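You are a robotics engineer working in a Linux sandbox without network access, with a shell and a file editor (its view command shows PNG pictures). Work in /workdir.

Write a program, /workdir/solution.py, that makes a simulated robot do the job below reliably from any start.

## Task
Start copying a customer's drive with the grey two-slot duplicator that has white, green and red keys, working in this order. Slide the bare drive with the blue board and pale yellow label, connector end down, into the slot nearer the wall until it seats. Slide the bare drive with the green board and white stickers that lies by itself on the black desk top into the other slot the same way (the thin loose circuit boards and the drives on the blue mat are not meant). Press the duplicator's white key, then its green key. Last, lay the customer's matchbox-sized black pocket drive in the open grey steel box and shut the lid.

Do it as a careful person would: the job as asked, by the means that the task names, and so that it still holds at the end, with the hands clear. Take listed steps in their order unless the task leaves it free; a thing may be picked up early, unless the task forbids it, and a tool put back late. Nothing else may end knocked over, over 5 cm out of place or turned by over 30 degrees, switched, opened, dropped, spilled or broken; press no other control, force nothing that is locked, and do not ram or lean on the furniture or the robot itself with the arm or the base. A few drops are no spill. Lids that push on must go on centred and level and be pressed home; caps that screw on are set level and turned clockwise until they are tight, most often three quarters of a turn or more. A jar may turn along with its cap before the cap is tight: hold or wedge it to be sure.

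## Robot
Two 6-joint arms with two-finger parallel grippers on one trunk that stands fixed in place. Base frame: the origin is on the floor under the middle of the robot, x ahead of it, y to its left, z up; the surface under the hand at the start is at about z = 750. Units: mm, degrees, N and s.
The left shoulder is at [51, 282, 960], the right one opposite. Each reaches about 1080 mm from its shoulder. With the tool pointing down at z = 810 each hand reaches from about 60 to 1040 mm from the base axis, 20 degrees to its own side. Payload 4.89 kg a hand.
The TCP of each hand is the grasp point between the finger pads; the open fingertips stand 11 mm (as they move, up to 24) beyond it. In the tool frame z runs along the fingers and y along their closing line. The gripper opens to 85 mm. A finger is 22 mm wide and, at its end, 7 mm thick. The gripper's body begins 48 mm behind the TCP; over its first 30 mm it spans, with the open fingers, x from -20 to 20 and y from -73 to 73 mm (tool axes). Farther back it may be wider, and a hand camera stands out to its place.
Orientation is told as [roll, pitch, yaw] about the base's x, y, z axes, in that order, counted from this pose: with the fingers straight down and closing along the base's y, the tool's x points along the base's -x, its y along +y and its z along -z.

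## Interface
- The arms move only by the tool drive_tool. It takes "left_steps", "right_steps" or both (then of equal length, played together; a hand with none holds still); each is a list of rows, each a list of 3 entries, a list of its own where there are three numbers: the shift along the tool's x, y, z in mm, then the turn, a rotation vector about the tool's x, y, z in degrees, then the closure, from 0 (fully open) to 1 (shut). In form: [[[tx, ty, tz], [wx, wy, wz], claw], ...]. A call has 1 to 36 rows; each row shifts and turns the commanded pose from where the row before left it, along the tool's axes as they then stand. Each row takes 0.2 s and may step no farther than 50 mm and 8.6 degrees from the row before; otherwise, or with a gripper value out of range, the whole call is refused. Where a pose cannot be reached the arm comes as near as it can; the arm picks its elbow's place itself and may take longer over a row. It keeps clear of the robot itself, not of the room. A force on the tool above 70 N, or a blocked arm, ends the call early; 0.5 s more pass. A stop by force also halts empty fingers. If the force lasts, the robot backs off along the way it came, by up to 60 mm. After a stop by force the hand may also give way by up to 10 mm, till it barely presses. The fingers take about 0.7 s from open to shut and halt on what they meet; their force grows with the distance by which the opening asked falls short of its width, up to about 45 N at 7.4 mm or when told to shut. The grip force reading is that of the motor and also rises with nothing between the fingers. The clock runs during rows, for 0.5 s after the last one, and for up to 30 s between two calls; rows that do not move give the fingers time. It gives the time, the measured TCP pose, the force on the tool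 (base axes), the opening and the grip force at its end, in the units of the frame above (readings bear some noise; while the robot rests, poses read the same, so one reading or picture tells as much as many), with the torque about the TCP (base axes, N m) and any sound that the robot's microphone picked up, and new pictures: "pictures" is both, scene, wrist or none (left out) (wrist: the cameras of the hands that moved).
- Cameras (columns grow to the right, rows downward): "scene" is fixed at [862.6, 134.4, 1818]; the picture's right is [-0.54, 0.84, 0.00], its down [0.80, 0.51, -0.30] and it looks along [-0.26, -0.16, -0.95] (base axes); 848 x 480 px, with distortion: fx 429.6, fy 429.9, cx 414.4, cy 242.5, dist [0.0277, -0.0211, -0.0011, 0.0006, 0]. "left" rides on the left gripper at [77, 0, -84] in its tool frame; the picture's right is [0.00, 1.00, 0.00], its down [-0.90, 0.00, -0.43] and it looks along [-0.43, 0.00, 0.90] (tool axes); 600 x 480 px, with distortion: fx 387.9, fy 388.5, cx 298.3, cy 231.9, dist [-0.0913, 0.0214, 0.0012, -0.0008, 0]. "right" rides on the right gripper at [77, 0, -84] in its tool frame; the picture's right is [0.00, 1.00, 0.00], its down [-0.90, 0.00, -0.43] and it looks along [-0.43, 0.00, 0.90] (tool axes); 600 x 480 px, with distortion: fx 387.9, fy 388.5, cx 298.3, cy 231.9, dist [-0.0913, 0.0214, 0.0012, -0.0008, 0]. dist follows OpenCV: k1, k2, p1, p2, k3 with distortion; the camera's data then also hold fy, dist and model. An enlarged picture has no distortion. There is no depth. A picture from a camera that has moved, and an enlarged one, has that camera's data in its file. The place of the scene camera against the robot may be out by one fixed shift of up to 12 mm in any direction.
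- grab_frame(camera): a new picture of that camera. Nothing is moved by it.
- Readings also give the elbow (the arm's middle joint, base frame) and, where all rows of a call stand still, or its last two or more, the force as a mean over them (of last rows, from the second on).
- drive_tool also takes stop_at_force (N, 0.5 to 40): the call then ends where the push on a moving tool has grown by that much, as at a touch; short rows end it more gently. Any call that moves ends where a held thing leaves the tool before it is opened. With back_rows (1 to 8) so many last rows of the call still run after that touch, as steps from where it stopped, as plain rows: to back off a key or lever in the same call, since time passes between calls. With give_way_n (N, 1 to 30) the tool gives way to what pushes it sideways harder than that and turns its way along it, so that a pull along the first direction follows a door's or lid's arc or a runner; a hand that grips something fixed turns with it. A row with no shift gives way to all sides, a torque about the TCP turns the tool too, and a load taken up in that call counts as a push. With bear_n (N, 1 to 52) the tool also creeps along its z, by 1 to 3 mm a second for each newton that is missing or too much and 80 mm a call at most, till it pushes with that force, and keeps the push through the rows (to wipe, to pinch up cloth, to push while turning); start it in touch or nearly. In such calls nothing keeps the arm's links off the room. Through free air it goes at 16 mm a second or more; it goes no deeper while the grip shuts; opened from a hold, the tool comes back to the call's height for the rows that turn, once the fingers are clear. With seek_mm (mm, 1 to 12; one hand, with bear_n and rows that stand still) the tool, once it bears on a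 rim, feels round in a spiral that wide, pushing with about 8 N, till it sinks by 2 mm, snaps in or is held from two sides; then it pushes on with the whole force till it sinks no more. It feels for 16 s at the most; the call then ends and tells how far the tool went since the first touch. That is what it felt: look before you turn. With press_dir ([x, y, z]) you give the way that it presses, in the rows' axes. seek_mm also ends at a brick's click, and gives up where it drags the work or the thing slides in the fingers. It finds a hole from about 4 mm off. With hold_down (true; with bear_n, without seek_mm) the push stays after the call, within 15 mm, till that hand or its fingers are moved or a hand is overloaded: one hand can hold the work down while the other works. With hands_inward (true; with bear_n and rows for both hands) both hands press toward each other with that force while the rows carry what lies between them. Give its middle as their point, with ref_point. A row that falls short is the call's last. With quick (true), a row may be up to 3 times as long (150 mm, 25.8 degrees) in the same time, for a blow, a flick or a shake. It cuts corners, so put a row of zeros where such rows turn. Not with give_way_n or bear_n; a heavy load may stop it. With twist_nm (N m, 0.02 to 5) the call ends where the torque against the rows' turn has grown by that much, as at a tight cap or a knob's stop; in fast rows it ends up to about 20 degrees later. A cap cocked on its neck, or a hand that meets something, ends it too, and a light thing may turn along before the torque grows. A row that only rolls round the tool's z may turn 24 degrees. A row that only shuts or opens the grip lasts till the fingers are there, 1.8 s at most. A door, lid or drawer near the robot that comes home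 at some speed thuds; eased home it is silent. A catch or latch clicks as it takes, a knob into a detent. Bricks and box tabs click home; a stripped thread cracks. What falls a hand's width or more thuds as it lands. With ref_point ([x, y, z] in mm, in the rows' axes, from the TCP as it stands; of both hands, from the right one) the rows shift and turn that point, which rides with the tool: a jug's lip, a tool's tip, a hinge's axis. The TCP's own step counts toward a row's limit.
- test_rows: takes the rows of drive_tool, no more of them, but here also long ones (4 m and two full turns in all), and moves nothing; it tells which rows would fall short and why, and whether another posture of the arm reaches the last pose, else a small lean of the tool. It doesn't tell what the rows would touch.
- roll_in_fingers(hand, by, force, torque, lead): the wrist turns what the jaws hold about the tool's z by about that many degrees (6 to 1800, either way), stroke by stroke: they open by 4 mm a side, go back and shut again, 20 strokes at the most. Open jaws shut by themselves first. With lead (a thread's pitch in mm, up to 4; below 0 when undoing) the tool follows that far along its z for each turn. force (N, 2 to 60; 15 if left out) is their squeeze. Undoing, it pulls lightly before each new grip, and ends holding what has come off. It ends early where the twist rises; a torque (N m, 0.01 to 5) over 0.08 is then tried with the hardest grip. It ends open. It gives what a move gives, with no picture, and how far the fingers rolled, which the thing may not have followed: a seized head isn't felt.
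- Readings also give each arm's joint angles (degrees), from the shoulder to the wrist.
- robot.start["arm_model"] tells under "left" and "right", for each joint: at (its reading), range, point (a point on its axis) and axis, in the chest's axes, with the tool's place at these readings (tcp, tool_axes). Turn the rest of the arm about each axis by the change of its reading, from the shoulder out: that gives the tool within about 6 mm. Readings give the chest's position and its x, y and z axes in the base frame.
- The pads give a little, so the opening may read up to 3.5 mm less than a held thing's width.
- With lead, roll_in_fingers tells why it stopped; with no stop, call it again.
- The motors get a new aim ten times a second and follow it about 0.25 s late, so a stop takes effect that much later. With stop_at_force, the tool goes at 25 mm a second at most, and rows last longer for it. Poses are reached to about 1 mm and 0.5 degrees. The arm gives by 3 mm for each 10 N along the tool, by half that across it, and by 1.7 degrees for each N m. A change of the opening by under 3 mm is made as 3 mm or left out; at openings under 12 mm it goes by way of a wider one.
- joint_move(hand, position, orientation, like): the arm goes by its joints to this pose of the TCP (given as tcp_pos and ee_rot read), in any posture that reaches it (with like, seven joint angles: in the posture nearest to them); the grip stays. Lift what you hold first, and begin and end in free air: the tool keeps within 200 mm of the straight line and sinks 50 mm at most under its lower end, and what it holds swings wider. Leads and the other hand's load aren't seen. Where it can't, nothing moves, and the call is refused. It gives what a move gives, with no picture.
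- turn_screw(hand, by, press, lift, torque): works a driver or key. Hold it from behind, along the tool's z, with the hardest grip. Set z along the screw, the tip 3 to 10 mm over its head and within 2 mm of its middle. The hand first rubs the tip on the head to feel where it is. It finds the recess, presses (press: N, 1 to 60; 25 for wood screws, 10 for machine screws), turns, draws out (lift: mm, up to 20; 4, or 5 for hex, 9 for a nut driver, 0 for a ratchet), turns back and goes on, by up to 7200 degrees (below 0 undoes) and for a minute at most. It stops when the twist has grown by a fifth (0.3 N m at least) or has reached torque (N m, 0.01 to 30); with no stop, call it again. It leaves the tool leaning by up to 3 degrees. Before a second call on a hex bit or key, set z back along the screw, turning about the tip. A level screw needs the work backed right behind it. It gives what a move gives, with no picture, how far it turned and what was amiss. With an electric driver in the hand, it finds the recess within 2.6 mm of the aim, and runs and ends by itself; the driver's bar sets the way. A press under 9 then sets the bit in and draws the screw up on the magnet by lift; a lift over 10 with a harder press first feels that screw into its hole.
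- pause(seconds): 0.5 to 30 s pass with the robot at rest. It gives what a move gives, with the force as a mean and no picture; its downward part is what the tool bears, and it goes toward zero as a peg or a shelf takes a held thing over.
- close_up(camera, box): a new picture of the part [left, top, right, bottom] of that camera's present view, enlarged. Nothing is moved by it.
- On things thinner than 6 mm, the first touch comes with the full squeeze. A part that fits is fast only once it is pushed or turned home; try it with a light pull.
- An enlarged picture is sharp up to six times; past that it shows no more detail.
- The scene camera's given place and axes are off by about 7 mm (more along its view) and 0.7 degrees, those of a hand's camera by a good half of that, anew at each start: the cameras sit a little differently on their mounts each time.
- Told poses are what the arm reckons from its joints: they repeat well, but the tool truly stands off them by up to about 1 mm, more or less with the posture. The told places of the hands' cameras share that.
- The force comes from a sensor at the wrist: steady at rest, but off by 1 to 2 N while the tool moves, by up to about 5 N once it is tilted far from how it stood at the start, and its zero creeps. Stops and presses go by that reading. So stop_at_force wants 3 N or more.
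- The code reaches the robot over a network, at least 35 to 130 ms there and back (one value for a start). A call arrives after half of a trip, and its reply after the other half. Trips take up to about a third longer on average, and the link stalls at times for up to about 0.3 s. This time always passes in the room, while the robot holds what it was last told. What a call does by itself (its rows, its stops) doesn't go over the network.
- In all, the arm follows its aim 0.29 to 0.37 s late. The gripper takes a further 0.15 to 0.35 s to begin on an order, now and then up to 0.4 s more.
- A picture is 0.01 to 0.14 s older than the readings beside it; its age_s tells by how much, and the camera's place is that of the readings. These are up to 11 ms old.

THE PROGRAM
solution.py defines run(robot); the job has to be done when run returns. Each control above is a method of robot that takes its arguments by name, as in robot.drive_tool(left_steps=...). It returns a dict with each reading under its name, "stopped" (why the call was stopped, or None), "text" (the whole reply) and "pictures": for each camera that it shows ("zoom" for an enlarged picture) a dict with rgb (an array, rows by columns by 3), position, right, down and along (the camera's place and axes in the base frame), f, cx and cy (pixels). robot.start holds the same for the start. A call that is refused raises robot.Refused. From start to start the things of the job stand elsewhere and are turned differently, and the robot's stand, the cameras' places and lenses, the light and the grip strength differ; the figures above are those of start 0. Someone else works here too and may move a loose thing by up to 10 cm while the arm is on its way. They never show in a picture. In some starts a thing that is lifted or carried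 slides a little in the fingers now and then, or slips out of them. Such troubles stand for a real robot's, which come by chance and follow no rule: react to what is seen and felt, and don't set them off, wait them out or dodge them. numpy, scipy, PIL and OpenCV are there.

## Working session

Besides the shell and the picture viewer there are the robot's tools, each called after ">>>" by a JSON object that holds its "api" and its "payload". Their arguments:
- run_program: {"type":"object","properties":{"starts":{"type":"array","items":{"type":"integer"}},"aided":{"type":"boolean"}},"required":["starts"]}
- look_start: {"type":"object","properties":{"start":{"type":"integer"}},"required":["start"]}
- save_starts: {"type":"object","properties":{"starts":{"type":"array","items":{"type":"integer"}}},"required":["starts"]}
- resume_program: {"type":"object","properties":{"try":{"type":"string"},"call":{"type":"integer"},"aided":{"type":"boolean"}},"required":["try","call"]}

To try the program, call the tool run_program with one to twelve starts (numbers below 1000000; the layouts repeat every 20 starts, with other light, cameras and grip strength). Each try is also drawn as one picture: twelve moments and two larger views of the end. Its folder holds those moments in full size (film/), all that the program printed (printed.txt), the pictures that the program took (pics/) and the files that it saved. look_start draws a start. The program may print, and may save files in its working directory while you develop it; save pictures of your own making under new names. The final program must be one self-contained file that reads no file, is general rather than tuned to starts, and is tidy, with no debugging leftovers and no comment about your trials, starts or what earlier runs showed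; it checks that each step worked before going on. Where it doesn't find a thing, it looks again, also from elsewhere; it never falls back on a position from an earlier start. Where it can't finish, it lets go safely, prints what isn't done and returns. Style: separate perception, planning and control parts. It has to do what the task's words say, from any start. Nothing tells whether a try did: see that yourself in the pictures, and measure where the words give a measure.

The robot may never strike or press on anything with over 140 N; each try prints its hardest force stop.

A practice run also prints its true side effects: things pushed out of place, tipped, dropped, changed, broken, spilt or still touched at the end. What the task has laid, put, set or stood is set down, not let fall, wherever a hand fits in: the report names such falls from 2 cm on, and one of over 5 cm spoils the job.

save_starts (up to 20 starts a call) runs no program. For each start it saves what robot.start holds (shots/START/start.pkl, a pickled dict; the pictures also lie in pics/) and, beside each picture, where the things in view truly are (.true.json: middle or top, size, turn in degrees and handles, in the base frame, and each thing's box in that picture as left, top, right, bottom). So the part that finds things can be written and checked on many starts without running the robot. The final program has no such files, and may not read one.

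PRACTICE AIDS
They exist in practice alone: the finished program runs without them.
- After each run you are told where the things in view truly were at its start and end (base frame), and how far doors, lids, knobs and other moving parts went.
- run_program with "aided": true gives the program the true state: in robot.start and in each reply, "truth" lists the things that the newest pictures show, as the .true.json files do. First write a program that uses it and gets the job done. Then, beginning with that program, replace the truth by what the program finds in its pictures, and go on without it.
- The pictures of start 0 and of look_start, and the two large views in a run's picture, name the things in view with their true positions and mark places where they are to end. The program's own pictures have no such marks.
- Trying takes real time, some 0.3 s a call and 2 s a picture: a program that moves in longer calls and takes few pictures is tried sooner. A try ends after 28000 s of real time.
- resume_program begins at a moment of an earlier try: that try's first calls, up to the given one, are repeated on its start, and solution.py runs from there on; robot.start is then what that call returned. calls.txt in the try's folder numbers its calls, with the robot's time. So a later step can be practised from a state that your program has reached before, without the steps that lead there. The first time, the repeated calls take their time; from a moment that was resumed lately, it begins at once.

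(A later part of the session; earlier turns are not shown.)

```bash
cd /workdir; cat src/a_head.py src/b_cam.py src/c_shape.py
```

```text
"""Load and start a drive duplicator, then put a pocket drive away in a steel box.

Lengths are in mm, angles in degrees and forces in N. A pose is a 4x4 matrix in the base frame.
"""
import itertools
from collections import namedtuple
from contextlib import suppress

import cv2
import numpy as np
from scipy.optimize import least_squares, minimize
from scipy.spatial.transform import Rotation

DESK, DESK_EDGE = 750.0, 215.0  # The height of its top, and the x at which that begins.


# ======================================================================================
# Geometry
# ======================================================================================

def shift(x=0.0, y=0.0, z=0.0):
    pose = np.eye(4)
    pose[:3, 3] = x, y, z
    return pose


def turn(x=0.0, y=0.0, z=0.0):
    """The pose turned by this rotation vector."""
    pose = np.eye(4)
    pose[:3, :3] = Rotation.from_rotvec([x, y, z], degrees=True).as_matrix()
    return pose


def nudge(step):
    """The pose of a step: three shifts, then a rotation vector."""
    return shift(*step[:3]) @ turn(*step[3:])


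def step_between(start, end):
    """The step, in the axes of start, that leads from start to end."""
    change = np.linalg.inv(start) @ end
    return np.r_[change[:3, 3], Rotation.from_matrix(change[:3, :3]).as_rotvec(degrees=True)]


def apart(first, second):
    """Distance and angle between two poses."""
    step = step_between(first, second)
    return np.linalg.norm(step[:3]), np.linalg.norm(step[3:])


def is_near(first, second, distance, angle):
    between = apart(first, second)
    return between[0] < distance and between[1] < angle


def carry(pose, points):
    """Points given in the pose's own frame, in the frame that the pose is given in."""
    return np.asarray(points, float) @ pose[:3, :3].T + pose[:3, 3]


def raised(pose, height):
    return shift(z=height) @ pose


def at_height(pose, height):
    return raised(pose, height - pose[2, 3])


def level(position, yaw):
    return shift(*position) @ turn(z=yaw)


def yaw_of(pose):
    return np.degrees(np.arctan2(pose[1, 0], pose[0, 0]))


def unit(vectors):
    return vectors / np.maximum(np.linalg.norm(vectors, axis=-1, keepdims=True), 1e-9)


def swing_between(start, end):
    """The shortest rotation vector that takes one direction to another."""
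    normal = np.cross(start, end)
    return unit(normal) * np.degrees(np.arctan2(np.linalg.norm(normal), np.dot(start, end)))


# ======================================================================================
# Perception
# ======================================================================================

class View:
    """A picture with its camera. The mount is a step that corrects the camera's told place."""

    def __init__(self, picture, mount=np.zeros(6)):
        self.rgb = picture["rgb"]
        self.lab = cv2.cvtColor(self.rgb.astype(np.float32) / 255, cv2.COLOR_RGB2Lab)
        self.told = shift(*picture["position"])
        axes = np.c_[picture["right"], picture["down"], picture["along"]]
        self.told[:3, :3] = Rotation.from_matrix(axes).as_matrix()
        self.pose = self.told @ nudge(mount)
        self.focal = np.array([picture["f"], picture.get("fy", picture["f"])])
        self.middle = np.array([picture["cx"], picture["cy"]])
        self.distortion = np.array(picture.get("dist", np.zeros(5)), float)
        self.clear = np.zeros(self.rgb.shape[:2], np.uint8)
        self.clear[2:-2, 2:-2] = 1

    def project(self, points):
        """Pixels of points; those behind or far beside the camera come out off the picture."""
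        local = (points - self.pose[:3, 3]) @ self.pose[:3, :3]
        depth = np.maximum(local[..., 2], 1e-3)
        x, y = np.clip(local[..., 0] / depth, -1.5, 1.5), np.clip(local[..., 1] / depth, -1.5, 1.5)
        k1, k2, p1, p2, k3 = self.distortion
        r2 = x * x + y * y
        radial = 1 + r2 * (k1 + r2 * (k2 + r2 * k3))
        bent = np.stack([x * radial + 2 * p1 * x * y + p2 * (r2 + 2 * x * x),
                         y * radial + 2 * p2 * x * y + p1 * (r2 + 2 * y * y)], -1)
        return bent * self.focal + self.middle

    def rays(self, pixels):
        """Unit directions of pixels in the camera's own axes."""
        matrix = np.diag([*self.focal, 1.0])
        matrix[:2, 2] = self.middle
        flat = cv2.undistortPoints(np.float64(pixels).reshape(-1, 1, 2), matrix, self.distortion)
        return unit(np.c_[flat.reshape(-1, 2), np.ones(len(flat))])

    def scale(self, point):
        """Pixels per mm at a point."""
        return self.focal[0] / max((point - self.pose[:3, 3]) @ self.pose[:3, 2], 1.0)

    def hide(self, corners):
        """Leave out of account what lies behind the body with these corners."""
        cv2.fillConvexPoly(self.clear, cv2.convexHull(np.int32(self.project(corners))), 0)

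    def shows(self, pixels):
        return cv2.remap(self.clear, pixels.astype(np.float32), None, cv2.INTER_NEAREST) > 0

    def colours(self, pixels):
        """Lab colours at a two-dimensional array of pixels."""
        return cv2.remap(self.lab, pixels.astype(np.float32), None, cv2.INTER_LINEAR,
                         borderMode=cv2.BORDER_REPLICATE)

    def flatten(self, pose, half, grain):
        """The pose's XY plane as seen from straight above; columns run along X, rows along Y."""
        return self.colours(self.project(carry(pose, lattice(half, grain))))


def lattice(half, grain):
    """The middles of square cells that cover a level rectangle with these half sizes."""
    counts = [2 * int(round(size / grain)) for size in half]
    x, y = np.meshgrid(*[(np.arange(count) - (count - 1) / 2) * grain for count in counts])
    return np.stack([x, y, 0 * x], -1)


def calibrate_mount(views):
    """The mount error of a hand camera that makes its rays to common features meet, or None."""
    sift = cv2.SIFT_create(contrastThreshold=0.015)
    features = [sift.detectAndCompute(cv2.cvtColor(view.rgb, cv2.COLOR_RGB2GRAY), None) for view in views]

    def misses(mount, first, second, rays, others):
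        one, two = first.told @ nudge(mount), second.told @ nudge(mount)
        rays, others, base = rays @ one[:3, :3].T, others @ two[:3, :3].T, two[:3, 3] - one[:3, 3]
        across = np.cross(rays, others)
        sine = np.maximum(np.linalg.norm(across, axis=1), 1e-6)
        reach = np.sum(np.cross(base, others) * across, axis=1) / sine ** 2
        return across @ base / sine, one[2, 3] + reach * rays[:, 2], sine

    pairs = []
    for i, j in itertools.combinations(range(len(views)), 2):
        found = cv2.BFMatcher().knnMatch(features[i][1], features[j][1], k=2)
        found = [best for best, second in found if best.distance < 0.7 * second.distance]
        if len(found) >= 8:
            rays = views[i].rays([features[i][0][match.queryIdx].pt for match in found])
            others = views[j].rays([features[j][0][match.trainIdx].pt for match in found])
            miss, height, sine = misses(np.zeros(6), views[i], views[j], rays, others)
            good = (np.abs(miss) < 20) & (np.abs(height - DESK - 20) < 70) & (sine > 0.1)
            if good.sum() >= 6:
                pairs.append((views[i], views[j], rays[good][:150], others[good][:150]))
    if len(pairs) < 4:
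        return None

    def residuals(mount):
        return np.concatenate([misses(mount, *pair)[0] for pair in pairs] + [mount / [3, 3, 3, 0.3, 0.3, 0.3]])

    result = least_squares(residuals, np.zeros(6), loss="soft_l1", f_scale=0.3)
    return result.x if np.median(np.abs(result.fun)) < 1.0 else None


def to_lab(rgb):
    return cv2.cvtColor(np.float32([[rgb]]) / 255, cv2.COLOR_RGB2Lab)[0, 0]


def steepness(lab, blur):
    """By what share the brightness changes from cell to cell."""
    return np.hypot(*np.gradient(cv2.GaussianBlur(np.log(lab[..., 0] + 8), (0, 0), blur)))


def oblong(x0, x1, y0, y1, z0=0.0, z1=None):
    """Corners, counterclockwise; the side at x0 lies at height z0, that at x1 at z1."""
    z1 = z0 if z1 is None else z1
    return [(x0, y0, z0), (x1, y0, z1), (x1, y1, z1), (x0, y1, z0)]


def disc(x, y, radius):
    return [(x + radius * np.cos(a), y + radius * np.sin(a), 0.0) for a in np.arange(12) * np.pi / 6]


def outline(*corners):
    return [(x, y, 0.0) for x, y in corners]


def block(x, y, z):
    """The corners of a block with these ranges."""
    return np.array(list(itertools.product(x, y, z)), float)


def edge_samples(corners, closed=True, spacing=2.5):
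    """Points along the sides of a polygon, clear of its corners, and the sides' directions."""
    corners = np.array(corners, float)
    points, directions = [], []
    for start, end in list(zip(corners, np.roll(corners, -1, 0)))[:len(corners) - (not closed)]:
        count = max(1, int(np.linalg.norm(end - start) / spacing) - 1)
        points += [start + (end - start) * (i + 1) / (count + 1) for i in range(count)]
        directions += [unit(end - start)] * count
    return np.array(points), np.array(directions)


# Points on edges, the edges' directions, and the change of colour from an edge's left to its right.
# A change of zero stands for any change.
Edges = namedtuple("Edges", "points directions contrasts")


def plain_edges(corners, closed=False, spacing=4.0):
    points, directions = edge_samples(corners, closed, spacing)
    return Edges(points, directions, np.zeros_like(points))


def moved_edges(pose, edges):
    return Edges(carry(pose, edges.points), edges.directions @ pose[:3, :3].T, edges.contrasts)


def joined_edges(*parts):
    return Edges(*map(np.concatenate, zip(*parts)))


class Shape:
    """The top face of a thing, painted as coloured patches round its middle.

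    Patches have sharp edges, smudges (such as lettering) have none. For the search, grain is the size
    of a cell, and shading that is broader than detail is left out. A thing that can be turned over has
    a second shape as its back.
    """
    FINE, CANVAS = 0.25, (90, 84)
    DESK_COLOUR = (75, 75, 77)
    LEAST_SHOWN = 0.25

    def __init__(self, name, height, half, grain, detail, least_likeness, patches, smudges=(), more_edges=(),
                 back=None):
        self.name, self.height, self.half = name, height, np.array(half)
        self.grain, self.detail, self.least_likeness = grain, detail, least_likeness
        self.back, self.over = back, shift(z=-height) @ turn(x=180)
        x, y, _ = np.concatenate([corners for _, corners in patches]).T
        self.corners = block((x.min(), x.max()), (y.min(), y.max()), (-height, 0))
        self.length, self.width = np.ptp(x), np.ptp(y)
        painted = self.paint(patches)
        self.edges = joined_edges(*[self.patch_edges(painted, corners) for _, corners in patches], *more_edges)
        painted = cv2.blur(self.paint([*patches, *smudges]), (int(grain / self.FINE),) * 2)
        self.spots = lattice(half, grain)
        self.colours = self.sample(painted, self.spots)
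        self.template = self.pattern(self.colours)

    def paint(self, patches):
        canvas = np.full(lattice(self.CANVAS, self.FINE).shape, to_lab(self.DESK_COLOUR), np.float32)
        for colour, corners in patches:
            cv2.fillPoly(canvas, [self.cells(np.array(corners))], to_lab(colour).tolist())
        return canvas

    def cells(self, points):
        return np.int32((points[..., :2] + self.CANVAS) / self.FINE)

    def sample(self, painted, points):
        cells = self.cells(points)
        return painted[cells[..., 1], cells[..., 0]]

    def patch_edges(self, painted, corners):
        points, directions = edge_samples(corners)
        rightward = 0.6 * np.cross(directions, [0, 0, 1])
        right, left = (self.sample(painted, points + side * rightward) for side in (1, -1))
        change = np.linalg.norm(right - left, axis=1)
        contrasts = unit(right - left) * (change > 10)[:, None]
        return Edges(points[change > 4], directions[change > 4], contrasts[change > 4])

    def pattern(self, lab):
        """A flattened picture, reduced to what tells this shape from others under any light."""
        smooth = cv2.GaussianBlur(lab, (0, 0), 0.8)
        relief = smooth[..., 0] - cv2.GaussianBlur(smooth[..., 0], (0, 0), self.detail / self.grain)
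        knee = 0.6 * self.detail
        return np.dstack([knee * np.tanh(relief / knee), smooth[..., 1], smooth[..., 2]])

    def face_toward(self, view, pose):
        """The face that the camera sees of the thing at this pose, and that face's pose in the thing's frame."""
        from_behind = (view.pose - pose)[:3, 3] @ pose[:3, 2] < 0
        return (self.back, self.over) if self.back and from_behind else (self, np.eye(4))


class PlainShape(Shape):
    """A glossy face without markings. It may look darker or lighter than its ground, so only its contour counts."""
    LEAST_SHOWN = 0.8

    def pattern(self, lab):
        return np.tanh(steepness(lab, 0.8) / 0.06)[..., None]


BLACK, DARK, WHITE, GOLD = (18, 18, 20), (62, 62, 64), (235, 236, 235), (200, 165, 85)
CONNECTOR = [(DARK, oblong(44.0, 49.8, -27.0, 19.1)),
             (GOLD, oblong(45.6, 49.8, -8.1, 16.1)), (GOLD, oblong(45.6, 49.8, -24.6, -12.0))]
CONNECTOR_PINS = [((150, 185, 185), oblong(39.6, 43.1, -8.1, 16.1)),
                  ((150, 185, 185), oblong(39.6, 43.1, -24.6, -12.0))]

# A drive's frame: on its board's face, X toward the connector. Both drives have the same kind of cover.
COVER = Shape("drive cover", 9.5, (54, 40), 2.0, 25, 0.78, [
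    (WHITE, oblong(-34.8, 49.8, -34.6, 34.6)), ((50, 115, 180), oblong(-49.5, -34.8, -34.6, 34.6))],
    [((130, 165, 205), oblong(-44.5, -38.5, -30, 12)), ((95, 95, 95), oblong(-29.5, -14.5, -30, -2)),
     ((175, 175, 175), oblong(-29.5, -14.5, -2, 12.5)), ((185, 185, 185), oblong(-10.5, -6, -30, 19)),
     ((140, 140, 140), oblong(26.3, 38.8, -24, 24))])
OLD_DRIVE = Shape("blue drive", 9.5, (54, 40), 2.0, 25, 0.7, [
    ((185, 185, 190), oblong(-49.8, 49.8, -35, 35)),
    ((45, 130, 180), oblong(-16.2, 44.9, -33, 33)),
    *CONNECTOR,
    (DARK, oblong(12.1, 29.9, -6.9, 8.9)), (DARK, oblong(15.9, 26, 13.7, 30.5)),
    (DARK, oblong(-8.1, 1.9, 11.4, 21.1)),
    ((220, 205, 145), outline((-35, 25.6), (-26.4, -28), (-9.6, -25.4), (-18.1, 28.2)))], CONNECTOR_PINS, back=COVER)
NEW_DRIVE = Shape("green drive", 9.5, (54, 40), 2.0, 25, 0.7, [
    ((60, 61, 62), oblong(-49.8, 49.8, -35, 35)),
    ((65, 155, 95), outline((45.9, -33), (45.9, 33), (-47.4, 33), (-47.4, 1.9), (-31.6, -2), (-17.6, -11.7),
                            (-16.4, -22.2), (-8.4, -27.2), (-6.4, -33))),
    *CONNECTOR,
    (WHITE, oblong(2.2, 21.4, 13.4, 26.6)), (WHITE, oblong(-21, -7.8, -2, 32.2)),
    (WHITE, oblong(-48.9, -34.8, -26.6, -6.5)), (WHITE, oblong(24.4, 29, -22.4, -17.9)),
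    ((200, 180, 172), disc(7.7, 0, 11.4)), (WHITE, disc(-25.9, -19, 3.5))], CONNECTOR_PINS, back=COVER)

# The pocket drive's frame: on the middle of its body, X toward the plug.
POCKET_BACK = PlainShape("pocket drive's back", 10.0, (30, 17), 1.0, None, 0.6, [
    ((55, 55, 57), oblong(-21.4, 21.4, -15, 15)), ((200, 195, 192), oblong(21.4, 28.4, -2.6, 6, -4))])
POCKET_DRIVE = Shape("pocket drive", 10.0, (21, 14), 1.0, 4, 0.55, [
    ((90, 90, 92), oblong(-21.4, 21.4, -15, 15)), ((22, 25, 25), oblong(-19, 19, -12.9, 12.9)),
    ((72, 82, 88), oblong(-9, 8, -9.4, 9.4)), ((160, 155, 148), oblong(21.4, 27.6, -6, 2.6, -2))],
    [((42, 47, 53), oblong(-8, 7, -8.4, 8.4)), ((110, 88, 68), oblong(-17.8, -14.3, -10, 10.3)),
     ((135, 142, 152), oblong(-2.4, 2, -5.8, 1.4)), ((115, 122, 132), oblong(-2.4, 2, 3.7, 6)),
     ((42, 62, 48), oblong(-12.2, -9.8, -12.5, 12.5)), ((42, 62, 48), oblong(11, 12.8, -12.5, 7))], back=POCKET_BACK)

# The duplicator's frame: on the middle of its top, X from the keys toward the wall.
FAR_SLOT, NEAR_SLOT, SLOT_DEPTH = 28.0, -6.0, 36.0
KEY_X, KEY_TOP, WHITE_KEY, GREEN_KEY, RED_KEY = -35.0, 3.0, 44.0, 0.0, -44.0
LETTERING = (150, 152, 152)
DUPLICATOR = Shape("duplicator", 58.0, (56, 80), 2.0, 25, 0.7, [
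    ((60, 63, 67), oblong(-52, 52, -75, 75)),
    *[(BLACK, oblong(x - 6.2, x + 6.2, -36.6, 36.6)) for x in (FAR_SLOT, NEAR_SLOT)],
    *[(colour, oblong(KEY_X - 7, KEY_X + 7, y - 11, y + 11, 0.5, 2.5))
      for colour, y in ((WHITE, WHITE_KEY), ((55, 170, 90), GREEN_KEY), ((230, 65, 50), RED_KEY))]],
    [*[(LETTERING, oblong(-21.5, -16.5, y - 12, y + 12)) for y in (WHITE_KEY, GREEN_KEY, RED_KEY)],
     *[(LETTERING, oblong(x - 2.5, x + 2.5, 39.5, 70.5)) for x in (FAR_SLOT, NEAR_SLOT)],
     ((110, 112, 114), oblong(9.5, 13.5, -45, 45)), ((115, 125, 135), oblong(40.5, 46.5, -20, 20))])

# The box's frame: in the middle of its rim, X toward the hinge. The lid's frame: on the hinge, X toward the tab.
BOX_FLOOR, HINGE_X, TAB_REACH, LID_OPEN = -27.5, 70.0, 150.0, 110.0
LID_EDGES = plain_edges(outline((1, 49), (139, 49), (139, 14.5), (TAB_REACH, 14.5),
                                (TAB_REACH, -14.5), (139, -14.5), (139, -49), (1, -49)))


def lid_pose(angle):
    """The lid's frame in the box's."""
    return shift(HINGE_X, 0, 4.5) @ turn(z=180) @ turn(y=-angle)


BOX = Shape("steel box", 30.5, (76, 56), 1.5, 4, 0.45, [
    ((140, 145, 152), oblong(-70, 70, -50, 50)), ((60, 64, 70), oblong(-67.8, 67.8, -47.8, 47.8)),
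    ((140, 145, 152), oblong(-68, -59, -20, 20, -2))], more_edges=[moved_edges(lid_pose(LID_OPEN), LID_EDGES)])
SHUT_BOX = Shape("shut box", 37.0, (86, 56), 2.0, 8, 0.7, [
    ((125, 135, 145), oblong(-69, 69, -49, 49)), ((130, 140, 150), oblong(-80, -69, -14.5, 14.5)),
    ((200, 200, 200), disc(-50, 0, 10.2))],
    [((120, 120, 120), disc(-50, 0, 5)), ((165, 170, 178), oblong(-27.5, -23, -35, 36)),
     ((185, 190, 195), oblong(4, 11, -35, 36))])


def edge_responses(view, edges, pose, reach):
    """Edge strength across each edge in view, pixel by pixel up to reach on either side."""
    points = carry(pose, edges.points)
    pixels = view.project(points)
    along = unit(view.project(carry(pose, edges.points + edges.directions)) - pixels)
    across = np.c_[-along[:, 1], along[:, 0]]
    shown = view.shows(pixels[:, None])[:, 0]
    places = pixels[:, None] + np.arange(-reach - 1, reach + 2)[None, :, None] * across[:, None]
    spread = max(1.0, 0.7 * view.scale(pose[:3, 3]))
    profile = np.mean([view.colours(places + side * spread * along[:, None]) for side in (-1, 0, 1)], axis=0)
    change = profile[:, 2:] - profile[:, :-2]
    strength = np.where(edges.contrasts.any(axis=1)[:, None], np.einsum("ijk,ik->ij", change, edges.contrasts),
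                        np.linalg.norm(change * [1, 0.5, 0.5], axis=2))
    return shown, pixels, across, strength


def edge_offsets(view, edges, pose, reach):
    """For each edge point the most likely edge within reach: its offset in pixels and a weight from 0 to 1."""
    shown, pixels, across, strength = edge_responses(view, edges, pose, reach + 1)
    before, middle, after = strength[:, :-2], strength[:, 1:-1], strength[:, 2:]
    offsets = np.arange(-reach, reach + 1)
    peaks = np.where((middle >= before) & (middle >= after), np.maximum(middle, 0), 0)
    best = np.argmax(np.sqrt(peaks) * np.exp(-0.5 * (offsets / reach) ** 2), axis=1)
    before, middle, after, peak = (values[np.arange(len(best)), best] for values in (before, middle, after, peaks))
    fraction = np.clip(0.5 * (after - before) / np.maximum(2 * middle - before - after, 1e-3), -0.5, 0.5)
    return shown, pixels, across, offsets[best] + fraction, shown * np.clip((peak - 1.5) / 3, 0, 1)


# A fitted pose, the share of the edges in view that were found there, and the share that was in view.
Fit = namedtuple("Fit", "pose support shown")
ON_DESK, FROM_AFAR, ANYHOW = (20, 20, 2, 0.3, 0.3, 10), (20, 20, 10, 0.5, 0.5, 10), (20, 20, 20, 10, 10, 10)


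def fit(view, edges, guess, freedom, reach):
    """Draw a model onto the picture's edges. Freedom tells how far each part of a step may stray."""
    pose, scale = guess, view.scale(guess[:3, 3])
    tolerance = max(0.8, 0.5 * scale)
    for shrink in (1, 1, 0.7, 0.5, 0.35, 0.25):
        span = int(np.ceil(max(2 * tolerance, reach * shrink * scale)))
        shown, pixels, across, offsets, weights = edge_offsets(view, edges, pose, span)
        slopes = np.stack([np.sum((view.project(carry(pose @ nudge(0.1 * axis), edges.points)) - pixels) * across, 1)
                           for axis in np.eye(6)], 1) / 0.1
        stiffness = np.diag((3 * tolerance / np.asarray(freedom, float)) ** 2)
        strayed, step = step_between(guess, pose), np.zeros(6)
        for softness in (span / 2, span / 3, span / 4, span / 4):
            robust = weights / (1 + ((offsets - slopes @ step) / softness) ** 2) ** 2
            step = np.linalg.solve(slopes.T * robust @ slopes + stiffness,
                                   slopes.T * robust @ offsets - stiffness @ strayed)
        pose = pose @ nudge(step)
    found = weights * (np.abs(offsets - slopes @ step) < tolerance)
    return Fit(pose, found.sum() / max(shown.sum(), 1), shown.mean())


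def likeness(view, shape, pose):
    """How well the picture's pattern at this pose agrees with the shape's, from -1 to 1."""
    pixels = view.project(carry(pose, shape.spots))
    shown = view.shows(pixels)
    if shown.mean() < 0.15:
        return 0.0
    seen, meant = shape.pattern(view.colours(pixels))[shown], shape.template[shown]
    return float(unit((seen - seen.mean(0)).ravel()) @ unit((meant - meant.mean(0)).ravel()))


def likeliest_near(view, shape, guess):
    """The pose, however tilted, in the guess's neighbourhood at which the picture looks most like the shape."""
    sight = unit((guess - view.pose)[:3, 3])

    def varied(change):
        return shift(*15 * change[0] * sight) @ guess @ nudge(change[1:] @ [[3, 0, 0, 0, 0, 0], [0, 3, 0, 0, 0, 0],
                                                                            [0, 0, 0, 12, 0, 0], [0, 0, 0, 0, 12, 0],
                                                                            [0, 0, 0, 0, 0, 4]])

    options = {"initial_simplex": np.eye(7, 6) - 0.15, "maxfev": 250}
    return varied(minimize(lambda change: -likeness(view, shape, varied(change)), np.zeros(6),
                           method="Nelder-Mead", options=options).x)


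def matches(view, shape, plane, radius, coarseness=1):
    """Scores and poses in a plane, within radius of its origin, where the picture looks like the shape."""
    def shrunk(image, times):
        return cv2.resize(image, None, fx=1 / times, fy=1 / times, interpolation=cv2.INTER_AREA)

    grain = shape.grain * coarseness
    half = grain * np.ceil((radius + np.linalg.norm(shape.half)) / grain)
    flat = shrunk(shape.pattern(shrunk(view.flatten(plane, (half, half), shape.grain / 2), 2)), coarseness)
    template, size = shrunk(shape.template, coarseness), len(flat)
    for yaw in np.linspace(0, 360, int(2.2 * np.linalg.norm(shape.half) / grain), endpoint=False):
        turned = cv2.warpAffine(flat, cv2.getRotationMatrix2D(((size - 1) / 2,) * 2, yaw, 1), (size, size))
        scores = np.nan_to_num(cv2.matchTemplate(turned, template, cv2.TM_CCOEFF_NORMED), posinf=0)
        peaks = (scores == cv2.dilate(scores, np.ones((9, 9)))) & (scores > 0.15 * coarseness) & (scores < 0.99)
        axes = plane @ turn(z=yaw)
        for row, column in np.argwhere(peaks):
            place = (np.array([column, row]) - (np.array(scores.shape[::-1]) - 1) / 2) * grain
            if np.hypot(*place) < radius:
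                yield scores[row, column], axes @ shift(*place)


def best_distinct(view, hits, count):
    """The best scoring poses in view that differ from each other."""
    poses = []
    for _, pose in sorted(hits, key=lambda hit: -hit[0]):
        known = any(is_near(pose, other, 12, 25) for other in poses)
        if not known and view.shows(view.project(pose[None, None, :3, 3])).all():
            poses.append(pose)
        if len(poses) == count:
            break
    return poses
```

```bash
cd /workdir; cat src/d_see.py
```

```text
def is_off_the_mat(view, shape, pose):
    """Whether the ground round a thing lacks the strong colour of the blue mat."""
    ring, _ = edge_samples(oblong(*(np.outer(shape.half + 12, [-1, 1]).ravel())))
    colours = view.colours(view.project(carry(level([*pose[:2, 3], DESK], yaw_of(pose)), ring))[None])[0]
    return np.median(np.hypot(colours[:, 1], colours[:, 2])) < 27


def confirm(view, shape, guess, freedom=ON_DESK, expected=False):
    """The thing's pose close to the guess, with a score; the pose is None if the thing is not there.

    Less proof is asked where the thing is expected, since such views are close, slanted and partly hidden.
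    """
    face, over = shape.face_toward(view, guess)
    rough = fit(view, face.edges, guess @ over, freedom, reach=5.0)
    result = fit(view, face.edges, rough.pose, freedom, reach=2.0)
    alike = likeness(view, face, result.pose)
    proof = min(alike / face.least_likeness, result.shown / face.LEAST_SHOWN)
    sure = proof > (0.7 if expected else 1) and result.support > 0.45 and result.shown > 0.25
    return (result.pose @ over if sure else None), alike * result.support * result.shown


def surest(found):
    """The pose with the best score among those that were confirmed, or None."""
    found = [(pose, score) for pose, score in found if pose is not None]
    return max(found, key=lambda entry: entry[1])[0] if found else None


def confirm_about(check, view, shape, guess, *freedom):
    """Check for an expected thing at the guess, and where the picture looks most like it a little to any side."""
    face, over = shape.face_toward(view, guess)
    likeliest = guess
    for steps in (range(-18, 19, 3), range(-12, 13, 3)):
        likeliest = max((likeliest @ shift(x, y) for x in steps for y in steps),
                        key=lambda pose: likeness(view, face, pose @ over))
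    return surest(check(view, shape, start, *freedom, expected=True) for start in (guess, likeliest))


def bottom_of(shape, pose):
    return carry(pose, shape.corners)[:, 2].min()


def lies_flat(shape, pose):
    return carry(pose, shape.corners)[:, 2].max() < DESK + shape.height + 4


def laid_flat(shape, pose):
    """The pose made level on the desk, with the same face up."""
    lying = level([*pose[:2, 3], DESK + shape.height], yaw_of(pose))
    return lying if pose[2, 2] > 0 else lying @ shape.over


def locate(view, shape, middle, radius, freedom=ON_DESK, expected=False):
    """The pose of a thing where it lies face up on the desk within radius of the middle, or None."""
    guesses = best_distinct(view, matches(view, shape, shift(*middle, DESK + shape.height), radius), 20)
    guesses += [guess @ turn(z=180) for guess in guesses[:2]]
    pose = surest(confirm(view, shape, guess, freedom, expected) for guess in guesses
                  if is_off_the_mat(view, shape, guess))
    return None if pose is None else laid_flat(shape, pose)


def settled(view, shape, pose):
    """The pose turned onto its lowest side, and moved along the line of sight until it rests on the desk."""
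    upward = max([*pose[:3, :3].T, *-pose[:3, :3].T], key=lambda axis: axis[2])
    resting = pose @ turn(*swing_between(upward @ pose[:3, :3], pose[2, :3]))
    sight = (pose - view.pose)[:3, 3]
    return shift(*sight * (DESK - bottom_of(shape, resting)) / sight[2]) @ resting


def confirm_fallen(view, shape, guess, expected=False):
    """Like confirm, for a thing that may rest squarely on any side or lean. A plain face does not show a lean."""
    face, over = shape.face_toward(view, guess)
    resting = settled(view, face, guess @ over)
    freedom = np.ravel(np.reshape(ON_DESK, (2, 3)) @ np.abs(resting[:3, :3]))
    pose, score = confirm(view, shape, resting @ over, freedom, expected)
    found = [(pose, score * (1 + 15 / shape.length))]  # The smaller the face, the less a lean can be trusted.
    if not isinstance(face, PlainShape):
        found.append(confirm(view, shape, guess, ANYHOW, expected))
    return max(found, key=lambda entry: entry[1] * (entry[0] is not None))


def locate_fallen(view, shape, middle, radius):
    """The pose of a thing that may lie, lean or stand in any way near the middle, or None."""
    def may_rest(pose):
        return pose[0, 3] > DESK_EDGE and -20 < bottom_of(shape, pose) - DESK < DUPLICATOR.height + 20

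    def search(face, over, planes, reach, coarseness, count):
        hits = sorted((hit for plane in planes for hit in matches(view, face, plane, reach, coarseness)),
                      key=lambda hit: -hit[0])
        for hit in best_distinct(view, (hit for hit in hits[:600] if may_rest(hit[1])), count):
            yield from (confirm_fallen(view, shape, guess @ over) for guess in (hit, likeliest_near(view, face, hit))
                        if may_rest(guess) and is_off_the_mat(view, shape, guess))

    centre = shift(*middle, DESK + 30)
    slopes = [np.eye(4)] + [turn(z=heading) @ turn(y=tilt) for tilt in (35, 65, 90) for heading in range(0, 360, 45)]
    slanted = [centre @ slope @ shift(z=offset) for slope in slopes for offset in (-90, -55, -20, 15, 50, 85)
               if unit((view.pose - centre)[:3, 3]) @ slope[:3, 2] > 0.5]
    stages = [([shift(*middle, ground + shape.height)], radius, 1, 6) for ground in (DESK, DESK + DUPLICATOR.height)]
    for stage in (*stages, (slanted, shape.length + 50, 2, 12)):
        for face, over in ((shape, np.eye(4)), (shape.back, shape.over)):
            pose = surest(search(face, over, *stage))
            if pose is not None:
                return pose
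    return None


def locate_drive_near(view, shape, guesses):
    """The pose of a drive that is held or stands in a slot, starting from the most fitting guess, or None."""
    face, over = shape.face_toward(view, guesses[0])
    guess = max(guesses, key=lambda pose: likeness(view, face, pose @ over))
    return confirm(view, shape, guess, (6, 4, 5, 1.5, 6, 1.5), expected=True)[0]


def has_moved(view, shape, pose):
    """Whether enough of a thing's place is in view to tell that its edges are no longer there."""
    result = fit(view, shape.edges, pose, ON_DESK, reach=4.0)
    return result.shown > 0.25 and (result.support < 0.45 or apart(result.pose, pose)[0] > 6)


def holds_pocket_drive(view, box):
    """Whether something with sharp contrasts lies on the box's plain floor, clear of where the catch is mirrored."""
    lab = view.flatten(box @ shift(12, 0, BOX_FLOOR + 5), (44, 38), 0.5)
    return np.sum(steepness(lab, 1.5) > 0.05) > 400


def surroundings(view, box):
    """The brightness of the box and the desk round it, as a logarithm and in cells of 1 mm."""
    return cv2.GaussianBlur(np.log(view.flatten(box @ shift(z=-10), (110, 90), 1.0)[..., 0] + 8), (0, 0), 1.5)


def newly_at_walls(box, before, after):
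    """A rough pose just inside or outside the box's walls at which two views of its surroundings differ, or None."""
    change = cv2.GaussianBlur(np.minimum(np.abs(after - before - np.median(after - before)), 0.2), (0, 0), 8)
    rings = joined_edges(plain_edges(outline((66, 65), (-85, 65), (-85, -65), (66, -65))),
                         plain_edges(oblong(-44, 52, -32, 32), closed=True))
    amounts = change[tuple(np.int32(rings.points[:, 1::-1] + np.array(change.shape) / 2).T)]
    best = np.argmax(amounts)
    pose = box @ level(rings.points[best], 90 * rings.directions[best, 1])
    return at_height(pose, DESK + 15) if amounts[best] > 0.08 else None


def lid_angle(view, box):
    """How far the raised lid stands open, or None if it cannot be made out."""
    def strength(angle):
        shown, _, _, responses = edge_responses(view, LID_EDGES, box @ lid_pose(angle), 2)
        return np.mean(shown * np.minimum(responses.max(axis=1), 6))

    view.hide(carry(box, BOX.corners * [1.06, 1.08, 1]))  # The rim looks like a lid seen edge on.
    angle = max(np.arange(70, 120, 0.5), key=strength)
    return angle if strength(angle) > 1.8 else None


def word_pattern(lit):
    """The lit part of a mask, brought to one size and blurred, for comparing words."""
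    left, top, width, height = cv2.boundingRect(lit)
    word = cv2.resize(np.float32(lit[top:top + height, left:left + width]), (140, 24), interpolation=cv2.INTER_AREA)
    word = cv2.GaussianBlur(word, (0, 0), 2.0)
    return unit((word - word.mean()).ravel())


def read_display(view, duplicator):
    """The first word on the duplicator's display, or None if it is none of the known ones."""
    lab = view.flatten(duplicator @ shift(-52, 0, -20) @ turn(y=90) @ turn(z=-90), (50, 11), 0.25)
    glow = lab[..., 0] - lab[..., 1]
    lit = np.uint8(glow > max(40, 0.65 * np.percentile(glow, 98)))
    _, _, stats, _ = cv2.connectedComponentsWithStats(lit)
    letters = sorted((left, left + width, height) for left, _, width, height, _ in stats[1:] if height > 20)
    if not letters:
        return None
    ends = [end for (_, end, height), (start, _, _) in zip(letters, letters[1:]) if start - end > 0.3 * height]
    seen = word_pattern(lit[:, letters[0][0]:min([*ends, letters[-1][1]])].copy())
    scores = {word: seen @ word_pattern(cv2.putText(np.zeros((90, 400), np.uint8), word, (10, 70),
                                                    cv2.FONT_HERSHEY_SIMPLEX, 2, 1, 7))
              for word in ("STANDBY", "READY", "CLONING", "CLONED")}
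    word = max(scores, key=scores.get)
    return word if scores[word] > 0.4 else None
```

```bash
cd /workdir; cat src/e_plan.py
```

```text
# ======================================================================================
# Planning
# ======================================================================================

FULL_GAP, DRAGGING_GAP, FINGER_HALF_WIDTH = 85.3, 8.0, 11.0
CAMERA_PLACE, CAMERA_AXIS = np.array([77.0, 0.0, -84.0]), np.array([-0.43, 0.0, 0.903])
TRAVEL_HEIGHT = 1000.0
POINTING_DOWN = turn(y=180)
OPEN_GAPS = {OLD_DRIVE: 81.0, NEW_DRIVE: 81.0, POCKET_DRIVE: 46.0}
DRIVE_LIFTS, POCKET_LIFT = (25.0, 85.0, 140.0), 48.0
STAGING_X = -165.0
LID_GAP, LID_OVERLAP = 36.0, 14.0
LID_DETOURS = ([(0, 120)], [(110, 150), (0, 120)], [(130, 175), (0, 140)])

# Places on the desk (x, and y toward the hand's own side) with the yaw, tilt and roll to view them with.
CALIBRATION_LOOKS = ((600, 130, 0, 0, 0), (770, -20, 0, 0, 0), (820, 40, 0, 22, 0), (680, 0, -55, -12, 0),
                     (660, 100, 15, 22, 180), (790, 30, 15, 45, 180))

# Tool poses to go through, later ones that only have to be in reach, and what was chosen to arrive at them.
Plan = namedtuple("Plan", "goals further choice", defaults=((), None))
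# A held thing and its pose in the tool's frame.
Load = namedtuple("Load", "shape pose")


# The hand and its paths

def tool_axes(yaw=0.0, tilt=0.0, roll=0.0):
    """Fingers that lean by tilt from straight down toward yaw. At roll 0 the camera trails, at 180 it leads."""
    return turn(z=yaw) @ turn(y=-tilt) @ POINTING_DOWN @ turn(z=roll)


def fingertip(gap):
    """How far the fingertips stand beyond the TCP; they move on an arc as they close."""
    return np.sqrt(57.15 ** 2 - (gap / 2 - 4.9) ** 2) - 32.0


def finger_bodies(gap):
    """Corners of the two fingers and their links, in the tool's frame."""
    for side in (-1, 1):
        yield block((-13, 13), side * (gap / 2 + np.array([0, 11])), (-30, fingertip(gap) + 2))
        yield block((-21, 21), side * (gap / 2 + np.array([0, 35])), (-50, fingertip(gap) - 33))


def holding(load, pose):
    """The tool pose that brings the load to this pose."""
    return pose @ np.linalg.inv(load.pose)


def touching(point, tilt):
    """The tool pose that sets the lowest edge of the shut, leaning fingertips on the origin of a level pose."""
    return point @ tool_axes(0, tilt) @ shift(-FINGER_HALF_WIDTH * np.sign(tilt), 0, -fingertip(0))


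def viewpoint(target, axes, distance):
    """The tool pose from which the camera looks at the target over this distance."""
    return shift(*target) @ axes @ shift(*-(CAMERA_PLACE + distance * CAMERA_AXIS))


def overlook(target, axes, height=TRAVEL_HEIGHT):
    """The tool pose at this height from which the camera looks at the target."""
    below = viewpoint(target, axes, 0)[2, 3]
    return viewpoint(target, axes, (below - height) / (axes[2, :3] @ CAMERA_AXIS))


def backed_off(tool, distance):
    """The tool pose drawn back along the camera's line of sight."""
    return tool @ shift(*-distance * CAMERA_AXIS)


def line(start, end, stride, angle, long_way=False):
    """Poses along the straight line to the end. The tool's axis swings over directly; it rolls either way round."""
    change = np.linalg.inv(start) @ end
    swing = swing_between([0, 0, 1], change[:3, 2])
    roll = yaw_of(turn(*-swing) @ change)
    roll -= long_way * np.copysign(360, roll)
    count = max(np.linalg.norm(change[:3, 3]) / stride, np.linalg.norm([*swing, roll]) / angle, 1)
    return [start @ shift(*part * change[:3, 3]) @ turn(*part * swing) @ turn(z=part * roll)
            for part in np.linspace(0, 1, int(np.ceil(count)) + 1)[1:]]


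def course(start, goals, stride, angle, long_way=False):
    """The start and the poses that lead through the goals; only the first leg may roll the long way round."""
    poses = [start]
    for leg, goal in enumerate(goals):
        poses += line(poses[-1], goal, stride, angle, long_way and leg == 0)
    return poses


# Keeping clear

# A block to stay clear of: the pose of its middle, and its half sizes.
Obstacle = namedtuple("Obstacle", "pose half")


def obstacle(pose, x, y, z):
    """The block with these ranges in the pose's frame."""
    return Obstacle(pose @ shift(*np.mean([x, y, z], axis=1)), np.ptp([x, y, z], axis=1) / 2)


def obstacles_of(shape, pose):
    """Blocks that fill a thing. The duplicator brings along the room taken by the lamp, monitor and bottle by it."""
    if shape is BOX:
        walls = [obstacle(pose, (66 * side, 70 * side), (-50, 50), (-30, 3)) for side in (-1, 1)]
        walls += [obstacle(pose, (-70, 70), (46 * side, 50 * side), (-30, 3)) for side in (-1, 1)]
        return [*walls, obstacle(pose, (-70, -58), (-20, 20), (-3, 1)),
                obstacle(pose @ lid_pose(LID_OPEN), (0, TAB_REACH + 5), (-58, 58), (-10, 10))]
    if shape is DUPLICATOR:
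        abreast = shift(y=pose[1, 3])
        return [obstacle(pose, (-52, 52), (-75, 75), (-shape.height, -3)),
                obstacle(pose, (KEY_X - 7, KEY_X + 7), (RED_KEY - 11, WHITE_KEY + 11), (-3, KEY_TOP)),
                obstacle(abreast @ shift(925, -428) @ turn(z=45), (-68, 68), (-68, 68), (1075, 1195)),
                obstacle(abreast, (785, 1200), (300, 900), (965, 1400)),
                obstacle(abreast, (990, 1100), (165, 280), (DESK, 1030))]
    return [obstacle(pose, *zip(shape.corners.min(axis=0), shape.corners.max(axis=0)))]


def finger_balls(gap):
    """Balls (x, y, z, radius) that fill the fingers and their links, in the tool's frame."""
    tip = fingertip(gap)
    pads = [(x, side * (gap / 2 + 3.5), tip - back, 4.5) for x in (-7, 7) for side in (-1, 1) for back in (4, 18)]
    links = [(0, side * (gap / 2 + out), tip - back, radius)
             for side in (-1, 1) for out, back, radius in ((8, 45, 13), (12, 70, 20))]
    knuckles = np.linspace((0, gap / 2 + 18, tip - 51, 14), (0, 49 + gap / 14, -63 - gap / 3.5, 14), 3)
    return np.vstack([pads, links, knuckles, knuckles * [1, -1, 1, 1]])


def thing_balls(shape, pose):
    """Balls that fill a flat thing at this pose."""
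    radius = shape.height / 2
    x, y, _ = np.linspace(shape.corners.min(axis=0) + radius, shape.corners.max(axis=0) - radius, 7).T
    return np.array([(*middle, radius) for middle in carry(pose, block(x, y, [-radius]))])


def arm_balls(tool, outward):
    """Balls that fill the gripper's body, its camera, the wrist joints and the forearm's end, in the base frame."""
    body = carry(tool, [(0, 0, -back) for back in (95, 135, 175, 215)])
    camera, wrist = carry(tool, [CAMERA_PLACE - 12 * CAMERA_AXIS, (0, 0, -242)])
    leftward = unit(np.cross([0, 0, 1], wrist - [51, 282 * outward, 0]))
    joint = wrist + 100 * unit(np.cross(leftward, tool[:3, 2]))
    return np.c_[[*body, camera, wrist, joint, joint + 127 * outward * leftward], [45, 45, 45, 45, 30, 55, 55, 82]]


def moved_balls(pose, balls):
    return np.c_[carry(pose, balls[:, :3]), balls[:, 3]]


def clearances(obstacles, balls):
    """How far each ball is from each obstacle; below zero where they overlap."""
    frames = np.reshape([pose for pose, _ in obstacles], (-1, 4, 4))
    halves = np.reshape([half for _, half in obstacles], (-1, 1, 3))
    beyond = np.abs((balls[:, :3] - frames[:, None, :3, 3]) @ frames[:, :3, :3]) - halves
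    return np.linalg.norm(np.maximum(beyond, 0), axis=2) + np.minimum(beyond.max(axis=2), 0) - balls[:, 3]


def is_hidden(obstacles, point, view):
    """Whether the camera's line of sight to a point leads through an obstacle."""
    return clearances(obstacles, np.c_[np.linspace(point, view.pose[:3, 3], 100), np.zeros(100)]).min(initial=0) < 0


class Room:
    """Tells where one arm can be. The fingers and their load may touch the desk; the rest stays over its clutter."""
    MARGIN, FINGER_FLOOR, ARM_FLOOR = 2.0, DESK - 3, DESK + 23

    def __init__(self, obstacles, outward, gap, load=None):
        self.obstacles, self.outward = obstacles, outward
        self.riding = np.r_[finger_balls(gap), thing_balls(*load)] if load else finger_balls(gap)

    def distances(self, tool):
        """How far each ball is from the desk and from each obstacle."""
        arm = arm_balls(tool, self.outward)
        balls = np.r_[moved_balls(tool, self.riding), arm]
        floors = np.repeat([self.FINGER_FLOOR, self.ARM_FLOOR], [len(self.riding), len(arm)])
        return np.vstack([balls[:, 2] - balls[:, 3] - floors, clearances(self.obstacles, balls)])

    def admits(self, tool):
        return self.distances(tool).min() > self.MARGIN

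    def lets_pass(self, poses):
        """Whether the arm can follow these poses. What is close at the first one only has to come no closer."""
        least = np.minimum(self.distances(poses[0]) - 0.5, self.MARGIN)
        return all(np.all(self.distances(pose) > least) for pose in poses[:0:-1])


# Gripping and carrying

# The fingers lean by tilt toward the thing's X, and come from its face or from its back.
Grip = namedtuple("Grip", "tilt roll from_back")


def grips(tilts, sides=(False, True)):
    """The grips with these tilts in which the camera leads, so that it sees the side that the fingers come from."""
    return [Grip(tilt, roll, from_back) for tilt in tilts for from_back in sides for roll in (0, 180)
            if tilt == 0 or (tilt > 0) == (roll == 180)]


SLOT_GRIPS = grips((35, 42, 55, 70), sides=[False])
ALL_GRIPS = grips((0, 20, -20, 35, -35, 45, -45, 70, -70, 90, -90))


def grasp(shape, pose, grip, gap):
    """The tool pose with the fingers on both long sides of a thing, over its whole thickness."""
    face = pose @ shape.over if grip.from_back else pose
    along = -0.26 * shape.length * (grip.tilt / 90) ** 3
    rise = FINGER_HALF_WIDTH * abs(np.sin(np.radians(grip.tilt))) if abs(grip.tilt) <= 45 else shape.height / 2
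    tips = face @ shift(along, 0, rise - shape.height)
    return tips @ tool_axes(0, grip.tilt, grip.roll) @ shift(z=-fingertip(gap))


def handiest_grips(shape, pose):
    """All grips on a thing at this pose, those with the least lean and the least turn of the wrist first."""
    return sorted(ALL_GRIPS, key=lambda grip: (abs(grip.tilt), apart(grasp(shape, pose, grip, 0), tool_axes())[1]))


def gripped(shape, grip):
    """The load that this grip makes of a thing."""
    return Load(shape, np.linalg.inv(grasp(shape, np.eye(4), grip, shape.width)))


def grip_plans(shape, pose, grip, onward=()):
    """Plans to come down on a thing with this grip, such that the hand could then take it through the onward poses."""
    tool, load = grasp(shape, pose, grip, OPEN_GAPS[shape]), gripped(shape, grip)
    post = backed_off(tool, 110 if lies_flat(shape, pose) else 60)
    rest = [holding(load, later) for later in onward[1:]]
    for swing in low_routes(load, tool, onward[:1], DRIVE_LIFTS[0]) if onward else [[]]:
        for lead in (raised(post, 40), at_height(post, TRAVEL_HEIGHT)):
            yield Plan([lead, post, tool], swing + rest, (grip, onward))


def slipped_poses(tool, load):
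    """Poses to which a held thing may have slid or pivoted between the finger pads."""
    return [tool @ shift(z=8) @ turn(y=angle) @ shift(z=-8) @ load.pose @ shift(along, 0, across)
            for angle in range(-24, 25, 6) for along in range(-16, 17, 4) for across in (-4, 0, 4)]


def low_routes(load, start, stops, lift):
    """Two series of tool poses that carry a load, this high over the desk, above the poses that are its stops.

    The load does all its turning on the way to the first stop, one way round or the other. Meanwhile
    it comes a little toward the robot, since the arm has to stretch to turn its wrist.
    """
    def lifted(pose, height):
        return holding(load, raised(pose, DESK + height - bottom_of(load.shape, pose)))

    origin = start @ load.pose
    first_lift = max(lift, bottom_of(load.shape, origin) - DESK + 12)
    first, last = (Rotation.from_matrix((tool @ POINTING_DOWN)[:3, :3]).as_euler("ZXY", degrees=True)
                   for tool in (start, holding(load, stops[0])))
    short = (last - first + 180) % 360 - 180
    for change in (short, short - [np.copysign(360, short[0]), 0, 0]):
        route = []
        for part in np.linspace(0, 1, 7):
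            yaw, cant, pitch = first + part * change
            pose = turn(z=yaw) @ turn(x=cant) @ turn(y=pitch) @ POINTING_DOWN @ load.pose
            pose[:3, 3] = (origin + part * (stops[0] - origin))[:3, 3]
            pose[0, 3] -= min(abs(change[0]), 180) / 6 * np.sin(np.pi * part)
            route.append(lifted(pose, first_lift + part * (lift - first_lift)))
        yield route + [lifted(stop, lift) for stop in stops[1:]]


def drag_plans(shape, pose, clearing, obstacles):
    """Plans to set the fingertips on a thing and slide it away from obstacles and toward a clear place.

    A thing that stands on an edge is rather pulled over.
    """
    gap = OPEN_GAPS[shape]
    body, fingers = thing_balls(shape, pose), moved_balls(grasp(shape, pose, ALL_GRIPS[0], gap), finger_balls(gap))

    def merit(way):
        overlap = min(clearances(obstacles, body + [*part * way, 0]).min(initial=0) for part in (0.25, 0.5, 0.75, 1))
        elbow_room = clearances(obstacles, fingers + [*way, 0]).min(initial=20)
        return 10 * overlap + elbow_room + 0.4 * abs(way @ pose[:3, 2]) - 0.2 * apart(shift(*way) @ pose, clearing)[0]

    best = max((carry(turn(z=yaw), (40, 0, 0)) for yaw in range(0, 360, 30)), key=merit)
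    rise = np.min(np.ptp(shape.corners, axis=0) / 2 / np.maximum(np.abs(pose[2, :3]), 0.01))
    top = shift(*carry(pose, (0, 0, -shape.height / 2))) @ shift(z=rise)
    for tilt, yaw in itertools.product((0, 20, 35), (0, 45, -45, 90, -90)):
        touch = touching(top @ turn(z=yaw), tilt)
        end = shift(*best) @ touch
        yield Plan([raised(touch, 120), raised(touch, 60), raised(touch, 25), raised(end, 25)], [touch, end])


# The duplicator

def staging_place(duplicator):
    """The pose of a drive that lies before the duplicator, ready to be taken with leaning fingers."""
    return duplicator @ shift(STAGING_X, 0, OLD_DRIVE.height - DUPLICATOR.height)


def drive_in_slot(duplicator, slot, height):
    """The pose of a drive in line with a slot, board to the front, its connector at this height over the top."""
    middle = shift(slot - OLD_DRIVE.height / 2, 0, height + OLD_DRIVE.length / 2)
    return duplicator @ middle @ turn(y=90) @ turn(x=180)


def way_into_slot(duplicator, slot, grip):
    """A drive's poses: before the duplicator with the hand upright, upright itself, over the slot, and seated."""
    return [staging_place(duplicator) @ shift(-15) @ turn(z=180) @ turn(y=grip.tilt),
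            *[drive_in_slot(duplicator, *place) for place in ((-110, 18), (slot, 16), (slot, -SLOT_DEPTH))]]


def better_places(duplicator, drive):
    """Resting poses before the duplicator that bring a drive closer to being taken to its slot, the best first."""
    lying, standing = staging_place(duplicator), drive_in_slot(duplicator, STAGING_X, -DUPLICATOR.height)
    for place in (lying, standing, standing @ OLD_DRIVE.over, lying @ OLD_DRIVE.over):
        if is_near(drive, place, 90, 12):
            return
        yield place
        yield shift(*-70 * duplicator[:3, 1]) @ place


def key_touch(duplicator, key):
    return touching(duplicator @ shift(KEY_X, key, KEY_TOP), 48)


# The box

def box_lookouts(box):
    """Tool poses from which the camera sees the box with its lid past the fingers, from either side."""
    return [box @ shift(50, side * 31, 255) @ tool_axes(side * 90) for side in (1, -1)]


def box_plans(load, start, box):
    """Plans to carry a thing low, round the lid and over a wall, and to lay it on the middle of the box's floor."""
    lying = laid_flat(load.shape, start @ load.pose)
    detours = [[], *([(x, side * y) for x, y in places] for places in LID_DETOURS for side in (1, -1))]
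    for yaw, detour in itertools.product(sorted(range(-150, 181, 30), key=abs), detours):
        stops = [shift(*(box @ shift(*place) - lying)[:2, 3]) @ lying @ turn(z=yaw) for place in (*detour, (0, 0))]
        laid = raised(stops[-1], BOX.height + BOX_FLOOR)
        for route in low_routes(load, start, stops, POCKET_LIFT):
            yield Plan([*route, holding(load, laid)], choice=laid)


def lid_cage(box, angle, lean, sideways, roll):
    """The tool pose with the lid's tab loosely between the fingers while the lid stands at this angle.

    The rear finger pushes the lid over; from there on the lid rests on the front finger. The hand
    leans toward the box's front as the lid comes down, by lean in the end, and to the side by sideways.
    """
    tilt = np.interp(angle, [0, 30, 80, LID_OPEN], [lean, lean, 8, -10])
    cant = np.interp(angle, [30, 80], [sideways, 0])
    aside = np.interp(angle, [60, 100], [LID_GAP / 2 - 1, 0])
    overlap = LID_OVERLAP - FINGER_HALF_WIDTH * abs(np.sin(np.radians(cant)))
    tab = box @ shift(*(lid_pose(angle) @ shift(TAB_REACH))[:3, 3])
    return tab @ tool_axes(0, tilt) @ turn(x=cant) @ shift(-aside, 0, overlap - fingertip(LID_GAP)) @ turn(z=roll)


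def lid_plans(box, angle):
    """Plans to go along the lid's arc until it is nearly shut, out from under the tab, and away."""
    leans = ((35, 0), (28, 0), (30, 25), (30, -25), (20, 0), (20, 25), (20, -25), (12, 0))
    for (lean, sideways), roll in itertools.product(leans, (90, -90)):
        arc = [lid_cage(box, part, lean, sideways, roll) for part in (*np.linspace(angle, 8, 11), 1.5)]
        free = shift(*-(5 + LID_OVERLAP * np.sin(np.radians(lean))) * box[:3, 0]) @ arc[-1]
        yield Plan([at_height(arc[0], TRAVEL_HEIGHT)], [*arc, free, raised(shift(*-5 * box[:3, 0]) @ free, 50)])
```

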